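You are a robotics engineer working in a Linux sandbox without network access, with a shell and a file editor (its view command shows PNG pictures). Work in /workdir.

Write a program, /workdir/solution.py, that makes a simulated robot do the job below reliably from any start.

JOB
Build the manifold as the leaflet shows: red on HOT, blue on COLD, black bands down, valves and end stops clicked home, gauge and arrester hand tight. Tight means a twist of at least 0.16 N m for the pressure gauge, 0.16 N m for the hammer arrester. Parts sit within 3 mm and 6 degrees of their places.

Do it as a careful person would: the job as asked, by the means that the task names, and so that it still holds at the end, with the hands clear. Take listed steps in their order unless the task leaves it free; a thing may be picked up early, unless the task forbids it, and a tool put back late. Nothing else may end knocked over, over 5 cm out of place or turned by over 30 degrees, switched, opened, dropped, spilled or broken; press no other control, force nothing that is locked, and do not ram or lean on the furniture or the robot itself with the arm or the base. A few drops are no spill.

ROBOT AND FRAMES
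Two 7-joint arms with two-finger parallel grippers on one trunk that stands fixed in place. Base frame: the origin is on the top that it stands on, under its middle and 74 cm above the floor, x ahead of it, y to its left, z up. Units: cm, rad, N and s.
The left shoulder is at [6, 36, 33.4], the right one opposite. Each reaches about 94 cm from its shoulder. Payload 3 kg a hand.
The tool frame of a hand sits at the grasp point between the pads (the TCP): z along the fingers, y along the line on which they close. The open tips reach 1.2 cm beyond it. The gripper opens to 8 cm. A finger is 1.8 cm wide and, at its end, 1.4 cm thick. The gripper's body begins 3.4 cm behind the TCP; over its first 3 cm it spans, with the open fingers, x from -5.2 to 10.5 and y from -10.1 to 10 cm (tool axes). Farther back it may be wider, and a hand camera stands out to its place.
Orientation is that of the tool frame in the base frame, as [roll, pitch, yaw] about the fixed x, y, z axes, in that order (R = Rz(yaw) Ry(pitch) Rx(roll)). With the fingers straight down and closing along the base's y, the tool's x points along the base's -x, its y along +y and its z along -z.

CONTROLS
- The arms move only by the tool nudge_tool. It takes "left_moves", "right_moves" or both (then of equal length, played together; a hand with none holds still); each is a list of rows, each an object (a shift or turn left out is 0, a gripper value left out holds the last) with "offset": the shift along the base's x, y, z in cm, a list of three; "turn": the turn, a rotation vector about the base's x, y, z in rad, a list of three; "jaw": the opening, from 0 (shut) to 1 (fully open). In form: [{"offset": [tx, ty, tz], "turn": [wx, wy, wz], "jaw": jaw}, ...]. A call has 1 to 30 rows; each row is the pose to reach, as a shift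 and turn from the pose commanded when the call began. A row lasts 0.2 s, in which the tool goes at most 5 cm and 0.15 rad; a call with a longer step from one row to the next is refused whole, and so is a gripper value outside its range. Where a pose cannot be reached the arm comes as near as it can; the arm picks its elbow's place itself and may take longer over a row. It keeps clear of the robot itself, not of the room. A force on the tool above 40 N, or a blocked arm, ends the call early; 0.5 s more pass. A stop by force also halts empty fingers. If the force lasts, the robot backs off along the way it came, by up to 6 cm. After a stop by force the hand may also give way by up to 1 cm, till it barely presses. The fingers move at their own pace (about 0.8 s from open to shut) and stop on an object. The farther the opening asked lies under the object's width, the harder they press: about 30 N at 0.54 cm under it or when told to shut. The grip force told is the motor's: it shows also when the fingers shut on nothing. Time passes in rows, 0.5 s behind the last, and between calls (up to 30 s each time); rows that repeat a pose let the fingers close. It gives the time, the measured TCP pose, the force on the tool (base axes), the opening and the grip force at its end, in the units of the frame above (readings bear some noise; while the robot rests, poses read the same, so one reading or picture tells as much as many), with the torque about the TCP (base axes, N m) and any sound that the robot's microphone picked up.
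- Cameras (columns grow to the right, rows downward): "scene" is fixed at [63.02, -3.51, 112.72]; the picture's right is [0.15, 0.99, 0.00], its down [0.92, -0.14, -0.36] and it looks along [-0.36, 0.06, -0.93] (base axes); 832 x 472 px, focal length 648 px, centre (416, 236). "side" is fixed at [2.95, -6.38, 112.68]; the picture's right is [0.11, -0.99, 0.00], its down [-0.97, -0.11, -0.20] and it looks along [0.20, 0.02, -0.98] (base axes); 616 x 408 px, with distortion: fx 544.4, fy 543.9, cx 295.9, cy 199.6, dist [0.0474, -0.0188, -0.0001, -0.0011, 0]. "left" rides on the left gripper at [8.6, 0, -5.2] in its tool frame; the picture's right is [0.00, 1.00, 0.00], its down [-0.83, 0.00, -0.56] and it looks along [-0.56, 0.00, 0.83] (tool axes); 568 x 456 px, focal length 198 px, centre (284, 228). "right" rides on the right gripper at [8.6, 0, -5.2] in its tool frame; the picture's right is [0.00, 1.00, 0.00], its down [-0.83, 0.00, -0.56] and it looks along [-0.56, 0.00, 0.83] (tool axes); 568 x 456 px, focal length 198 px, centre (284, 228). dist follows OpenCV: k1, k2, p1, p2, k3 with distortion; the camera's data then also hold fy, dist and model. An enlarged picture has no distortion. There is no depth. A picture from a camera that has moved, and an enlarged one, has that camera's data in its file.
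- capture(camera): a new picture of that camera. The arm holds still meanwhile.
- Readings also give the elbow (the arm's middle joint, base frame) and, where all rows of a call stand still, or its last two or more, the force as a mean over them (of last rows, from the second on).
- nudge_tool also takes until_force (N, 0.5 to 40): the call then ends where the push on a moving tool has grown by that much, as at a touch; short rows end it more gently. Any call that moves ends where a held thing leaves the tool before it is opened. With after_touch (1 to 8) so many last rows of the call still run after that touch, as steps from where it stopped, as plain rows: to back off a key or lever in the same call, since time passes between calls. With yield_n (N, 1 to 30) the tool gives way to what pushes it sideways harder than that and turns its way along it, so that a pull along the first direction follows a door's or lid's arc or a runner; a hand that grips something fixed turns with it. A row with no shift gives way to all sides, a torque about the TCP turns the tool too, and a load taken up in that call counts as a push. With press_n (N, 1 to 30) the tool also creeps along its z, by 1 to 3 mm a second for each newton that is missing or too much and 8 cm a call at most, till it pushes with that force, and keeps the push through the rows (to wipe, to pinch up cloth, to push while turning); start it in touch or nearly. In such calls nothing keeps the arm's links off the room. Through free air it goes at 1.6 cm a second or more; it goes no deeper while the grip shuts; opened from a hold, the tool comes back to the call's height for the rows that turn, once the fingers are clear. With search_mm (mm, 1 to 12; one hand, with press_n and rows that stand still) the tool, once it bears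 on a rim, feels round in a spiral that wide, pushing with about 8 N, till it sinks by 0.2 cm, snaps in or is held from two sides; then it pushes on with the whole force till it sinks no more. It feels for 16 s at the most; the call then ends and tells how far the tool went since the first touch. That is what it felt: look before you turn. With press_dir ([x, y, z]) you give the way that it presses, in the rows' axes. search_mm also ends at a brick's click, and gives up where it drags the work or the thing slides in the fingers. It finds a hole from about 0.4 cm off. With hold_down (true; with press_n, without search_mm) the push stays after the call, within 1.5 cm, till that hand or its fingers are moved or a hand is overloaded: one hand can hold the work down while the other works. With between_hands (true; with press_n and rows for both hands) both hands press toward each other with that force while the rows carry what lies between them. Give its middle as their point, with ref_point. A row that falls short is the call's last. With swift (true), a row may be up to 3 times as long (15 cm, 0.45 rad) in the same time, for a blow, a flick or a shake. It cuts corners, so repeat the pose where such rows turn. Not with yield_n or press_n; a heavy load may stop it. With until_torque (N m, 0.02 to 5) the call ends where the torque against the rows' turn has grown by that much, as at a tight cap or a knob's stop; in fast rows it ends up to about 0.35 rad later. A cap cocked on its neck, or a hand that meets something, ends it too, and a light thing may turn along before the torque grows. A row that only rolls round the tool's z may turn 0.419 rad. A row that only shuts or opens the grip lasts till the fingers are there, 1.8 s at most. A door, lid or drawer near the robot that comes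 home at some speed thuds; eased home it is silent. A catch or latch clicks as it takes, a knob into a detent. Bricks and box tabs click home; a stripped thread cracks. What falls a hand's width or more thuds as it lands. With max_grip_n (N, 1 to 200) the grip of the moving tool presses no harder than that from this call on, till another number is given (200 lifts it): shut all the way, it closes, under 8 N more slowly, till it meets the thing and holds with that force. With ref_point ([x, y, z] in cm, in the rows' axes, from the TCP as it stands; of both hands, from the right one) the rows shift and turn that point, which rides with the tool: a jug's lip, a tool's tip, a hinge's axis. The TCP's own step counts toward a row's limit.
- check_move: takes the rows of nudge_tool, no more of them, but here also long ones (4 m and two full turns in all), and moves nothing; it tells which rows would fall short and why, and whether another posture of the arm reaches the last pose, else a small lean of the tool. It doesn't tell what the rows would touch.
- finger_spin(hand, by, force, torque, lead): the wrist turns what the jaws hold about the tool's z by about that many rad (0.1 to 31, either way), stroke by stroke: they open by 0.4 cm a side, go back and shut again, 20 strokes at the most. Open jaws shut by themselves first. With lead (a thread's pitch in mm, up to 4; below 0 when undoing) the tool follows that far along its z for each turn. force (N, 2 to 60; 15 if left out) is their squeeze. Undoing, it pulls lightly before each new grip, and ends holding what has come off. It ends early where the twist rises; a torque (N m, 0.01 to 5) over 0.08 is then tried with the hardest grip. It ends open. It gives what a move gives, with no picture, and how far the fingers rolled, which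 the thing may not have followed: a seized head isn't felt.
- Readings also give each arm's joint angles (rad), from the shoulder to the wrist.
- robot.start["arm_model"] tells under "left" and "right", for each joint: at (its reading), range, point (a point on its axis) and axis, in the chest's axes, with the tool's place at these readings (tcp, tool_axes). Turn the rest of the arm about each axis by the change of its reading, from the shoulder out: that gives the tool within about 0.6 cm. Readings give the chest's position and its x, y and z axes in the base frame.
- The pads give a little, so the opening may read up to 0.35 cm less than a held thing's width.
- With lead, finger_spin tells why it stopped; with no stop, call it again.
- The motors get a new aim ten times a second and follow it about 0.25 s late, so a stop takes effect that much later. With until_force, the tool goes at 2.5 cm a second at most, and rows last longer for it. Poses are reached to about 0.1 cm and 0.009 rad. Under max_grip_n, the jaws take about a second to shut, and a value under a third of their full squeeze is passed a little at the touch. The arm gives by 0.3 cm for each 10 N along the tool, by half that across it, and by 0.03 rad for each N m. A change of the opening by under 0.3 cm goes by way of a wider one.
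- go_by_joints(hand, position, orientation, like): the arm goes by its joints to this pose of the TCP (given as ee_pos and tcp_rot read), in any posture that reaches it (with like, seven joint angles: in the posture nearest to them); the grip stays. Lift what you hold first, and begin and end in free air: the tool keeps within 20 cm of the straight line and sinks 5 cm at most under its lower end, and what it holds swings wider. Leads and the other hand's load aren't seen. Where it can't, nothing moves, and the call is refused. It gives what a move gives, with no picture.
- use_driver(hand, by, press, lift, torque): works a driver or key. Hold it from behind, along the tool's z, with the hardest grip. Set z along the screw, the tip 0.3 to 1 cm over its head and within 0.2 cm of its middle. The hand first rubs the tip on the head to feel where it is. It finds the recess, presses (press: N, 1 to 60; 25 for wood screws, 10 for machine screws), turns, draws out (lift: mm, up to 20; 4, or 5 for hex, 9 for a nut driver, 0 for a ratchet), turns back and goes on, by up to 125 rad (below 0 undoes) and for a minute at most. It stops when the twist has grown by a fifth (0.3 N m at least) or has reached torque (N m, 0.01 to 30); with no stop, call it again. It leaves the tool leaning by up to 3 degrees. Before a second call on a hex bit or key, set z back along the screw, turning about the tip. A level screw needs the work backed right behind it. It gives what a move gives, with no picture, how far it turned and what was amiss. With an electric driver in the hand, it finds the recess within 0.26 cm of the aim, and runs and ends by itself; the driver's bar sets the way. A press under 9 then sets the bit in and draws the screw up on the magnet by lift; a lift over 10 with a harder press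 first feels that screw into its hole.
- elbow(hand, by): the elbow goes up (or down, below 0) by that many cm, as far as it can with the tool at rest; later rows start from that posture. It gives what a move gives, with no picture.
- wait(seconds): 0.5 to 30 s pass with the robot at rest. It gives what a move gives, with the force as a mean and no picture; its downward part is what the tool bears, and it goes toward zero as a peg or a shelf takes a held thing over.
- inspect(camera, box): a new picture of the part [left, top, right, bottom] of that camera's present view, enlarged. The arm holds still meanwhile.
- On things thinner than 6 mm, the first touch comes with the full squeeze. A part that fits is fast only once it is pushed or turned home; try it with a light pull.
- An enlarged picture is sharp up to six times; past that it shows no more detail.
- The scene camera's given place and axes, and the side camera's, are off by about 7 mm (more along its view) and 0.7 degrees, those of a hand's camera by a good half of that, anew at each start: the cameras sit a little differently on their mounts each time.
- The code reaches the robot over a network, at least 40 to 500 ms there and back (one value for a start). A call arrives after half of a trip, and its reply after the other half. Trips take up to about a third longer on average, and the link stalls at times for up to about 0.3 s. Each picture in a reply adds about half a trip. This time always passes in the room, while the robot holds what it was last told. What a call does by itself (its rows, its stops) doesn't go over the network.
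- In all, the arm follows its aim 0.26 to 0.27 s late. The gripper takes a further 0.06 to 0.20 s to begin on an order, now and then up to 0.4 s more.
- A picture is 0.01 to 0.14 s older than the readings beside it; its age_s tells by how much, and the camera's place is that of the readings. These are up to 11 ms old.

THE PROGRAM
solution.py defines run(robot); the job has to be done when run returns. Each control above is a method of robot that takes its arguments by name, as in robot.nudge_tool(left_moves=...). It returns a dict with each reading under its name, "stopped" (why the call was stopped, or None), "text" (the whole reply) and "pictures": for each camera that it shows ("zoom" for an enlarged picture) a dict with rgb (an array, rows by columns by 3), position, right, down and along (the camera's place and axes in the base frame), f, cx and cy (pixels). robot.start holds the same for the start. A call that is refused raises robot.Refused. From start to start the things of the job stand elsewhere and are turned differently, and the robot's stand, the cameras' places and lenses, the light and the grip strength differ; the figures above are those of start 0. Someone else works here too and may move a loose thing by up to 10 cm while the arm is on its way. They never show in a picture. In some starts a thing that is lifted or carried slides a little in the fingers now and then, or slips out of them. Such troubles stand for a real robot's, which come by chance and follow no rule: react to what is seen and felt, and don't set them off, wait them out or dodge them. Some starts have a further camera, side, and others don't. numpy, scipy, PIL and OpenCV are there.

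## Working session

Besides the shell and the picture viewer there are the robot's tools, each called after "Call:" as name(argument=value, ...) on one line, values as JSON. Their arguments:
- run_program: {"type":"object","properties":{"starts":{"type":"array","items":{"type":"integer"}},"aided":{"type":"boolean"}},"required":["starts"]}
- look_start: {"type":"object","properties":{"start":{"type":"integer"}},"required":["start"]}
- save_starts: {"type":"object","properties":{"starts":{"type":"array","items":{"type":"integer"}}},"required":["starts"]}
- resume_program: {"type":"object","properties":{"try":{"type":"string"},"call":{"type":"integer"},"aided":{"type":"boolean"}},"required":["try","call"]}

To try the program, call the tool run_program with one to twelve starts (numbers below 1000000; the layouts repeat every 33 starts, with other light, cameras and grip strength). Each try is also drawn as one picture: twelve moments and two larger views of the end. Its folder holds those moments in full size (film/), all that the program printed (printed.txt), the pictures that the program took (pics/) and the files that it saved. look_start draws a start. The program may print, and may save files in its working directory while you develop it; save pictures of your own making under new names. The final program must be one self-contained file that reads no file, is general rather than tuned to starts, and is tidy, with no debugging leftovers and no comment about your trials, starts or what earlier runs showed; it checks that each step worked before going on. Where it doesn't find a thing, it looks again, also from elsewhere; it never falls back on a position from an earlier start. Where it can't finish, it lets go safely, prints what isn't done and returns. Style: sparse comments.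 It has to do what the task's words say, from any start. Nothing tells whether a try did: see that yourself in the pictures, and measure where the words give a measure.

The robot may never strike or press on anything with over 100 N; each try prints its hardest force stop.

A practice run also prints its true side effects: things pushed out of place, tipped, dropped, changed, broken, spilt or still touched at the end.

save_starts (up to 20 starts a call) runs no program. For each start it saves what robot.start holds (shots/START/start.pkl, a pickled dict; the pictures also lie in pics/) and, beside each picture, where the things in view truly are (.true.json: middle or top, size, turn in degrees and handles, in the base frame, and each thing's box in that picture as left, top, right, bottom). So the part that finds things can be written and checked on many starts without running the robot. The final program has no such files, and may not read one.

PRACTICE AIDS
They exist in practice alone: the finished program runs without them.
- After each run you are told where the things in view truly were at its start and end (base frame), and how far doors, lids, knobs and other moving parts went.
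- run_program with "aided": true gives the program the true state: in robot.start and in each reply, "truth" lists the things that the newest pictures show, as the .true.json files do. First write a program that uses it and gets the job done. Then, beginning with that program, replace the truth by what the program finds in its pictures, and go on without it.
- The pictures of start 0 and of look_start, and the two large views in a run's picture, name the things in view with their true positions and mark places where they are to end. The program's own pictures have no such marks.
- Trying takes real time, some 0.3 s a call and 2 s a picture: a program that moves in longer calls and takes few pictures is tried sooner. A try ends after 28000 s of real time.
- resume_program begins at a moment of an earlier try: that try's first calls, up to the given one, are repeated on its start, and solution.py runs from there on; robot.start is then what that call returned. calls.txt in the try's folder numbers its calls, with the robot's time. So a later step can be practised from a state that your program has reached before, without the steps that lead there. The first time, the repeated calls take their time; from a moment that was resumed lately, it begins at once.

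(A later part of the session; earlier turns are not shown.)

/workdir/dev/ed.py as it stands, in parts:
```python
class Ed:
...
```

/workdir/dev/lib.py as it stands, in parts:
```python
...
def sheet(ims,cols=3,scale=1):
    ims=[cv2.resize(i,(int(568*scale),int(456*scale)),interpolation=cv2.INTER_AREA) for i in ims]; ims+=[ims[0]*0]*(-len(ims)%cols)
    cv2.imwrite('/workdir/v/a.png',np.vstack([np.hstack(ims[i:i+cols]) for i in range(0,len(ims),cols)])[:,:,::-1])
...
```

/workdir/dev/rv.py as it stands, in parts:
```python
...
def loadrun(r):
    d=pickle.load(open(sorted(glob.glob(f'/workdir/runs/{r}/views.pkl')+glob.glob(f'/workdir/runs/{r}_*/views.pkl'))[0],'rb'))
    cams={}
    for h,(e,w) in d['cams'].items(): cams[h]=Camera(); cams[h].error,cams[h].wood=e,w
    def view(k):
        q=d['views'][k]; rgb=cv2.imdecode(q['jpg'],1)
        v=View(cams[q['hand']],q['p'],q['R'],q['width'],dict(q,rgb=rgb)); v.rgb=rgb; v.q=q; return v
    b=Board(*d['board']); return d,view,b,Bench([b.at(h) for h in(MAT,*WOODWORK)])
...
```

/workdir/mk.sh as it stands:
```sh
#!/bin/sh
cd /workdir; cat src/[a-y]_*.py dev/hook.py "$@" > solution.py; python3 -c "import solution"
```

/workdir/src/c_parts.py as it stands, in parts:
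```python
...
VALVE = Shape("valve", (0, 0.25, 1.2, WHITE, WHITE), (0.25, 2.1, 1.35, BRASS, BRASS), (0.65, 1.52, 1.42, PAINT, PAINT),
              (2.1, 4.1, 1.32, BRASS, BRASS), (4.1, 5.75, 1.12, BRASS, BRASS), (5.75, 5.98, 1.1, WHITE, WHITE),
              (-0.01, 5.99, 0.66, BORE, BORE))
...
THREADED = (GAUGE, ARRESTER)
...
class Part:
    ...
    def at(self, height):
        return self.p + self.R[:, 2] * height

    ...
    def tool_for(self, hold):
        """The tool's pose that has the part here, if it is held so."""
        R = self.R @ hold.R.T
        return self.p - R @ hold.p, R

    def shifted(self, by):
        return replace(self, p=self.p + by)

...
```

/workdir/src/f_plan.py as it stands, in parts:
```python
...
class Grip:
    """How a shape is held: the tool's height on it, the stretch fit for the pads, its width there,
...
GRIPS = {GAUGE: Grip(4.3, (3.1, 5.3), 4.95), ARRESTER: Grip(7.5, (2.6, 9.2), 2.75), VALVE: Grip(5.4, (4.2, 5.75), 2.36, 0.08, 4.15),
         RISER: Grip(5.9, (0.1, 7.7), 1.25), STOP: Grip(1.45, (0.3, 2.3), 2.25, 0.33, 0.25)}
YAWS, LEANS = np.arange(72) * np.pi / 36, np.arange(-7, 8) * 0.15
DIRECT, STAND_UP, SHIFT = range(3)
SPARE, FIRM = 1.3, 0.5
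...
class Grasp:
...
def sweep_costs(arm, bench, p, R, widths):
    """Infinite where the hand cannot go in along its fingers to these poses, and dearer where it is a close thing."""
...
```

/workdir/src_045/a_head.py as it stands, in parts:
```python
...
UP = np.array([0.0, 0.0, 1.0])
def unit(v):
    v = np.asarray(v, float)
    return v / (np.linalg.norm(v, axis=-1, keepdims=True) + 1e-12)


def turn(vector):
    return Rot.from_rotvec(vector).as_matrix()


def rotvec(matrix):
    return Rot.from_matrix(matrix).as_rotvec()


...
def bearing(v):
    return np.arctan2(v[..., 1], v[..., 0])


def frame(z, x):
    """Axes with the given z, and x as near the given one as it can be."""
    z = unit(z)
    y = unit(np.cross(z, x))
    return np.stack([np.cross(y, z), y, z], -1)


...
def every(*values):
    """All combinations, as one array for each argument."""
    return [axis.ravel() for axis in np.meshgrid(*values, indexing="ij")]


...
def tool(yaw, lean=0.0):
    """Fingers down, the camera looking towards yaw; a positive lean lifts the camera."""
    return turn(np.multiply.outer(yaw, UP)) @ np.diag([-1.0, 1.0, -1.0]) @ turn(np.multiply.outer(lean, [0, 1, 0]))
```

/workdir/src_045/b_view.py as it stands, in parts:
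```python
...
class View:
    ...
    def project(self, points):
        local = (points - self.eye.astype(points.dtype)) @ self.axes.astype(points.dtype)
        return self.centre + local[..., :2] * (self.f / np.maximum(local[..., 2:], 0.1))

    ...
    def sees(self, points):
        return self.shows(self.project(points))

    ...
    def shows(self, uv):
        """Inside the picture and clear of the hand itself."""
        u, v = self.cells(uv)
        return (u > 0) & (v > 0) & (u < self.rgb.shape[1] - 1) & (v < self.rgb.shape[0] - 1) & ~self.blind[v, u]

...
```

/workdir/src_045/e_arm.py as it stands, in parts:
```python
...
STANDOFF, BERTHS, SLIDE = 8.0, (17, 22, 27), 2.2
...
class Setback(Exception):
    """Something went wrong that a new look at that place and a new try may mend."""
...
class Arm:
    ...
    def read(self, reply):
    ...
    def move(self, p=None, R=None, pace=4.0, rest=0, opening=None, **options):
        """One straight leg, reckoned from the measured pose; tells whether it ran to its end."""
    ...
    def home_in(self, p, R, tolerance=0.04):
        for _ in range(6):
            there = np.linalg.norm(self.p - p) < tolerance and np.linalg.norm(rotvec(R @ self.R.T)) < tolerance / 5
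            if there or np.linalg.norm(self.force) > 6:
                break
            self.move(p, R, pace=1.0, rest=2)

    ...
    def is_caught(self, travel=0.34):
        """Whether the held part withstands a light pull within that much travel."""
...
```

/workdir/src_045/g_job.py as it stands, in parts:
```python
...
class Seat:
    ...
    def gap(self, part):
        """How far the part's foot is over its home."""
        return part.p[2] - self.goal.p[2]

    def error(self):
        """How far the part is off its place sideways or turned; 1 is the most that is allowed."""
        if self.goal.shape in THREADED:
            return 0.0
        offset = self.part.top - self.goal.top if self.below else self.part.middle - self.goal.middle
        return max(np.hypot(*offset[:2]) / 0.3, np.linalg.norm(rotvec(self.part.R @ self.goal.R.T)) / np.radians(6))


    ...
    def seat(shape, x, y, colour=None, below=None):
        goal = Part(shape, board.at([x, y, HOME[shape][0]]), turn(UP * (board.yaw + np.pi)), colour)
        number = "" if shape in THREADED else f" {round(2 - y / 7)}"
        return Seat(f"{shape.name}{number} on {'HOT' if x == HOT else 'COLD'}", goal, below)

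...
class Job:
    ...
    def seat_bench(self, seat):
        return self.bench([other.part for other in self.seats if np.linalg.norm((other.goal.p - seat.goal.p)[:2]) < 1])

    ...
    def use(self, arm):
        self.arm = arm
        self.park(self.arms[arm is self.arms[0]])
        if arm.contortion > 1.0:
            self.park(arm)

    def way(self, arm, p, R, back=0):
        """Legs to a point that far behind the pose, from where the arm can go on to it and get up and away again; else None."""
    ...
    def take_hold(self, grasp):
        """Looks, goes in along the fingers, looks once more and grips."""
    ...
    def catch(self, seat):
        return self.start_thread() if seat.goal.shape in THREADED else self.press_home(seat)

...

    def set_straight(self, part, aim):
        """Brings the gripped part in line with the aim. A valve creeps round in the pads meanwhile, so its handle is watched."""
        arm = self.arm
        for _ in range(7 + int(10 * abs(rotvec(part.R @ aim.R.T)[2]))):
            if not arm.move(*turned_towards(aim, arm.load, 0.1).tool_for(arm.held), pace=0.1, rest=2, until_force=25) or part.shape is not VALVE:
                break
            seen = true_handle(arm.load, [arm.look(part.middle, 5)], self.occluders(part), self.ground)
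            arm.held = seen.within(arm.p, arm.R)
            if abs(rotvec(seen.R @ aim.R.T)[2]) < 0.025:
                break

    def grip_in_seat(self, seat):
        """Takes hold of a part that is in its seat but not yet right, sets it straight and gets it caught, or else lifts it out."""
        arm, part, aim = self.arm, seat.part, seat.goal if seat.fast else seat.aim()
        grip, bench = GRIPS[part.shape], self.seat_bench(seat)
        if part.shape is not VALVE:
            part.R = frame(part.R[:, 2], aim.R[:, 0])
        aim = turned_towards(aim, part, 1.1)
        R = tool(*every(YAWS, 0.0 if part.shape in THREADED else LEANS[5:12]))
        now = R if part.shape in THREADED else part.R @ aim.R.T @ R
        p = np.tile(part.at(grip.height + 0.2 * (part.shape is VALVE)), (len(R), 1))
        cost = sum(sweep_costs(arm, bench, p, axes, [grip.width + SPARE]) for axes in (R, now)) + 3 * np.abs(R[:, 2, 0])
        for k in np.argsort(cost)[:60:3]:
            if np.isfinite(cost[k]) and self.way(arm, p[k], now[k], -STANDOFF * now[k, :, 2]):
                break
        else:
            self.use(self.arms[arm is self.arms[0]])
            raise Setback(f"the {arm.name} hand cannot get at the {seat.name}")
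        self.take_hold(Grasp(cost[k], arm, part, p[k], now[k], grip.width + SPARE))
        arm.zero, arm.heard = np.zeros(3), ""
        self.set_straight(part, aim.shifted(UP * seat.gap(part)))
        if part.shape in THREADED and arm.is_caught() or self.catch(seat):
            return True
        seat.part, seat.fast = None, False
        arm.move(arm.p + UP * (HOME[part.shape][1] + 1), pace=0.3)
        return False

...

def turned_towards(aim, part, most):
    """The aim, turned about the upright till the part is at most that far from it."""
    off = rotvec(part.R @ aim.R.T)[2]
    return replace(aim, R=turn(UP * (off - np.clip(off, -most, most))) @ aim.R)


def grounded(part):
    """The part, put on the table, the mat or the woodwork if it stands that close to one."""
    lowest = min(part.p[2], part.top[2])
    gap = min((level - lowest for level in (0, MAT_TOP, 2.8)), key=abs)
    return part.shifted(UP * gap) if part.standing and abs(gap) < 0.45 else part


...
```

```bash
cd /workdir; cat > /tmp/e.py <<'EOF'
exec(open('/workdir/dev/ed.py').read())
e=Ed('g_')
s=open('/workdir/src/g_job.py').read()
a=s.index('    def set_straight'); b=s.index('        if part.shape in THREADED and arm.is_caught() or self.catch(seat):')
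s=s[:a]+'''    def grip_in_seat(self, seat):
        """Takes hold of a part that is in its seat but not yet right, sets it straight and gets it caught, or else lifts it out."""
        arm, part, bench = self.arm, seat.part, self.seat_bench(seat)
        aim = (seat.goal if seat.fast else seat.aim()).shifted(UP * seat.gap(part))
        if part.shape is VALVE:
            off = rotvec(part.R @ aim.R.T)[2]
            aim.R = turn(UP * (off - np.clip(off, -1.1, 1.1))) @ aim.R
            grip, R = FLATS, tool(bearing(aim.R[:, 0]) + YAWS[::12])
        else:
            part.R = frame(part.R[:, 2], aim.R[:, 0])
            grip, R = GRIPS[part.shape], tool(*every(YAWS[::2], 0.0 if part.shape in THREADED else LEANS[5:12:2]))
        p, now = np.tile(part.at(grip.height), (len(R), 1)), R if part.shape in THREADED else part.R @ aim.R.T @ R
        cost = sum(sweep_costs(arm, bench, p, axes, [grip.width + SPARE]) for axes in (R, now)) + 3 * np.abs(R[:, 2, 0])
        for k in np.argsort(cost)[:20]:
            if np.isfinite(cost[k]) and self.way(arm, p[k], now[k], -STANDOFF * now[k, :, 2]):
                break
        else:
            self.use(self.arms[arm is self.arms[0]])
            raise Setback(f"the {arm.name} hand cannot get at the {seat.name}")
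        self.take_hold(Grasp(cost[k], arm, part, p[k], now[k], grip.width + SPARE))
        arm.held.R = frame(arm.held.R[:, 2], aim.R[:, 0] @ R[k])
        arm.zero, arm.heard = np.zeros(3), ""
        if arm.move(*aim.tool_for(arm.held), pace=0.1, rest=2, until_force=25):
            arm.home_in(*aim.tool_for(arm.held))
'''+s[b:]
a=s.index('def turned_towards'); b=s.index('def grounded')
s=s[:a]+s[b:]
s=s.replace('1 is the most that is allowed."""','1 is as much as is safe."""').replace('np.radians(6))','np.radians(4.5))')
open('/workdir/src/g_job.py','w').write(s)
e=Ed('f_')
e('''YAWS, LEANS =''','''FLATS = Grip(4.75, (2.2, 4.1), 2.6)  # a valve by its hexagon, to turn it in its seat
YAWS, LEANS =''')
EOF
python3 /tmp/e.py; grep -n "def shifted" -A4 src/c_parts.py; grep -n "def frame" -A8 src/a_head.py; grep -n "def tool" -A6 src/a_head.py; grep -n "set_straight\|turned_towards" -r src dev/hook.py dev/dry.py; cat dev/dry.py
```

```text
131:    def shifted(self, by):
132-        return replace(self, p=self.p + by)
133-
134-    def reversed(self):
135-        return replace(self, p=self.top, R=self.R * [1, -1, -1])
42:def frame(z, x):
43-    """Axes with the given z, and x as near the given one as it can be."""
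44-    z = unit(z)
45-    y = unit(np.cross(z, x))
46-    return np.stack([np.cross(y, z), y, z], -1)
47-
48-
49-def swing(a, b):
50-    """The shortest turn from one direction to another."""
63:def tool(yaw, lean=0.0):
64-    """Fingers down, the camera looking towards yaw; a positive lean lifts the camera."""
65-    return turn(np.multiply.outer(yaw, UP)) @ np.diag([-1.0, 1.0, -1.0]) @ turn(np.multiply.outer(lean, [0, 1, 0]))
66-
67-
exec(open('/workdir/dev/rv.py').read())
class Dry:
    Refused=ValueError
    def __init__(s):
        s.start=dict(FakeRobot.start); s.st=dict(s.start); s.n=0; s.grip=0
    def nudge_tool(s,**k):
        h='left' if 'left_moves' in k else 'right'; r=k[h+'_moves'][-1]; st=s.st=dict(s.st); s.n+=1
        st[h+'_ee_pos']=np.add(st[h+'_ee_pos'],r['offset']); st[h+'_contact_force']=[0,0,0]; st[h+'_joint angles']=[0]*7
        st[h+'_tcp_rot']=(Rot.from_rotvec(r['turn'])*Rot.from_euler('xyz',st[h+'_tcp_rot'])).as_euler('xyz')
        if 'jaw' in r: st[h+'_width']=r['jaw']*8 or s.grip
        return st
    def check_move(s,**k): return {}
    def finger_spin(s,**k): return dict(s.st,stopped='twist')
Arm.look=lambda *a:None
def _f(v): return ','.join('%.1f'%x for x in np.ravel(v))
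class DJ(Job):
    def find_jig(s): return []
    def survey(s,views=()): pass
    def confirm(s,p,v): return p
    def check_hold(s): return True
    def track(s,*a): pass
    def inspect(s,seats): pass
    def tighten(s): return True
    def take_hold(s,g):
        s.robot.grip=GRIPS[g.part.shape].width; p=g.part
        if g.cost>6 or s.loud: print('   %s(%s%s) %s %.1f'%(p.shape.name[:3],_f(p.middle),'' if p.upright else ' ax '+_f(p.R[:,2]),g.arm.name[0],g.cost),yl(g.R),_f(p.within(g.p,g.R).at(GRIPS[p.shape].height)),'mg %.2f'%g.arm.margin(hand_points(g.opening),g.p[None],g.R[None])[0],end='')
        s.loud=s.shown=g.cost>6 or s.loud; s.loud=False
        Job.take_hold(s,g)
    def set_down(s,seat):
        Job.set_down(s,seat); p=s.loose[-1]; print(' -> put',_f(p.middle),'' if p.upright else _f(p.R[:,2]),yl(s.arm.R)); s.loud=True
    def catch(s,seat): return True
    def insert(s,seat):
        r=Job.insert(s,seat)
        if r and s.shown: print(' -> in',seat.name,yl(s.arm.R))
        return r
def setup(name):
    if name.isdigit():
        c=pickle.load(open(f'/workdir/dev/cal{name}.pkl','rb')); b=Board(c['board'][0]*[1,1,0],0); ps=[grounded(p) for p in parts_of(int(name))]
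        fixed=[b.at(MAT)]+[b.at(w) for w in WOODWORK+TRAY]+all_hulls(b.fittings())+find_leaflet(load(int(name))[2],b)
    else:
        d=pickle.load(open(glob.glob(f'/workdir/runs/{name}/views.pkl')[0],'rb')); b=Board(*d['board']); fixed=d['fixed']; ps=[mkpart(t) for t in d.get('first',d['loose'])]
    j=DJ(Dry()); j.board,j.steps,j.fixed,j.loose,j.loud=b,leaflet_steps(b),fixed,[p for p in ps if p.middle[1]>-44],False
    j.ground=Bench([b.at(h) for h in(MAT,*WOODWORK)])
    return j
if sys.argv[0].endswith('dry.py'):
  for name in sys.argv[1:]:
    j=setup(name); t=time.time()
    try: j.build(); r='ok'
    except (Stuck,Setback) as e: r='STUCK %s; left %s'%(e,[_f(p.middle) for p in j.loose][:3])
    print(name,r,'%d calls %.0f s'%(j.robot.n,time.time()-t),flush=True)
```

```bash
cd /workdir; cat > dev/t_leaf.py <<'EOF'
exec(open('/workdir/dev/rv.py').read())
ims=[]
for r in sys.argv[1:]:
    d,view,b,ground=loadrun(r)
    y,z=np.meshgrid(np.arange(28,-17,-0.07),np.arange(25,0,-0.07*.87))
    P=b.at(np.stack([19.4+.57*z,y,z],-1).reshape(-1,3)).reshape(*y.shape,3)
    best=None
    for k in range(1,24):
        v=view(k); uv=v.project(P); ok=v.sees(P) if hasattr(v,'sees') else v.shows(uv)
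        n=b.at(np.array([[-.87,0,.5]]))[0]-b.at(np.zeros((1,3)))[0]
        dd=v.eye-P[180,320]; s=ok.mean()**2*v.f*max(unit(dd)@n,0)/np.linalg.norm(dd)
        if best is None or s>best[0]: best=(s,k,cv2.remap(v.rgb,np.float32(uv[...,0]-.5),np.float32(uv[...,1]-.5),cv2.INTER_CUBIC))
    im=best[2]; cv2.putText(im,'%s v%d'%(r,best[1]),(5,25),0,.7,(255,255,0),2); ims.append(im)
sheet(ims,2,1.0)
EOF
timeout 200 python3 dev/t_leaf.py 045_start0 045_start1 045_start2 045_start4 045_start11 045_start26; (timeout 280 python3 dev/dry.py 045_start23 045_start21 > /tmp/d1.txt 2>&1 &  timeout 280 python3 dev/dry.py 045_start18 045_start28 > /tmp/d2.txt 2>&1; wait; cat /tmp/d1.txt /tmp/d2.txt)
```

```text
   end(16.8,-35.8,1.2) r 23.7 (0.39, 0.88) -0.0,2.5,1.3 mg 0.16 -> put 29.5,-29.0,2.1  (-0.26, 0.88)
   end(29.5,-29.0,2.1) r 1.8 (0.96, 0.45) -0.1,0.0,0.2 mg 8.66 -> in end stop 3 on COLD (1.58, 0.45)
045_start23 ok 341 calls 75 s
   end(17.1,-37.1,1.2) r 20.8 (-0.1, 0.96) -0.9,-0.0,1.3 mg 0.08 -> in end stop 3 on COLD (-0.57, 0.96)
045_start21 ok 318 calls 62 s
   end(49.6,-6.0,2.1) r 6.6 (2.62, 0.45) 0.4,0.0,0.9 mg 9.00 -> put 58.5,-32.0,1.2  (-0.26, 0.45)
   gau(46.5,29.1,3.6) l 1.8 (-0.96, 0.0) 0.0,0.0,0.0 mg 9.00 -> in gauge on COLD (-1.25, 0.01)
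   arr(56.1,38.0,1.2 ax 1.0,-0.0,-0.0) l 14.3 (-0.04, 0.55) -3.1,0.6,-1.1 mg 9.00 -> in arrester on HOT (-1.8, -1.05)
   end(14.2,-21.7,1.2 ax -1.0,-0.0,0.0) r 23.6 (0.04, 0.75) -0.2,-0.0,0.5 mg 0.18 -> put 56.5,-34.0,1.1 0.7,-0.7,-0.0 (2.36, 0.4)
   end(56.5,-34.0,1.1 ax 0.7,-0.7,-0.0) r 6.3 (-0.79, 0.85) -0.4,0.0,0.2 mg 9.00 -> in end stop 3 on COLD (2.38, -0.72)
045_start18 ok 364 calls 114 s
   end(18.7,-32.7,1.1 ax -1.0,-0.0,-0.0) r 33.2 (0.02, 0.85) -0.7,-2.2,0.8 mg 0.31 -> put 27.6,-32.0,2.0 0.3,-1.0,0.0 (1.83, 0.9)
   end(27.6,-32.0,2.0 ax 0.3,-1.0,0.0) r 6.4 (-1.31, 0.9) -0.4,-0.0,0.2 mg 2.24 -> in end stop 3 on COLD (2.0, -0.67)
045_start28 ok 335 calls 52 s
```

View /workdir/v/a.png

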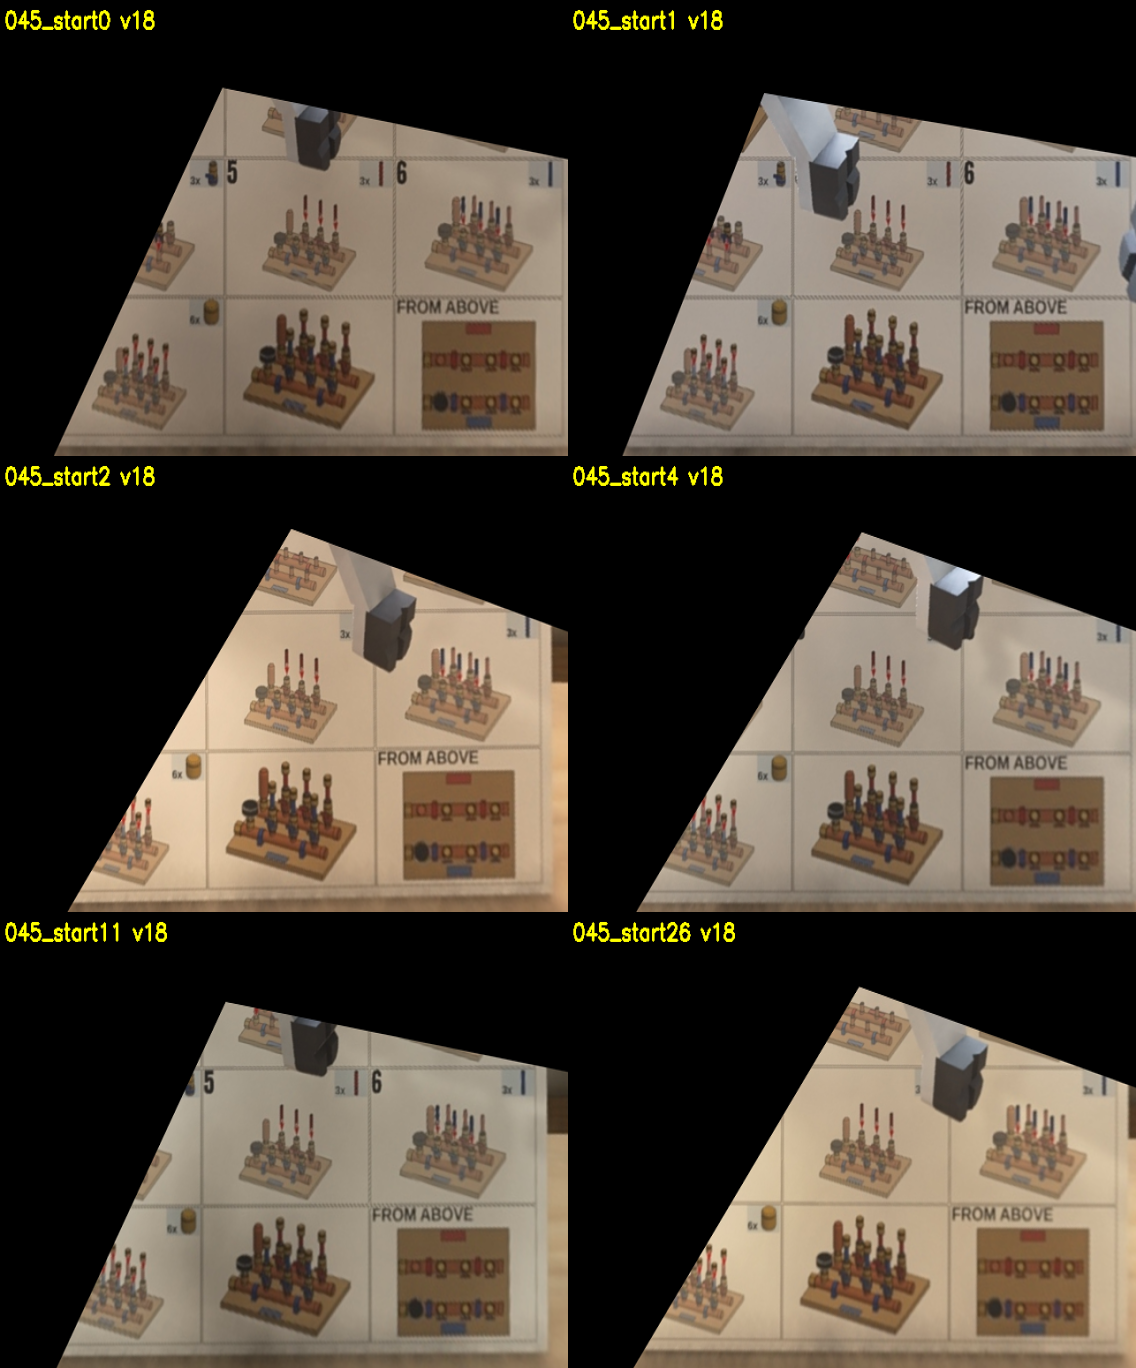

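```bash
cd /workdir; ./mk.sh; rm -rf src_047; cp -r src src_047
```

```text
(no output)
```

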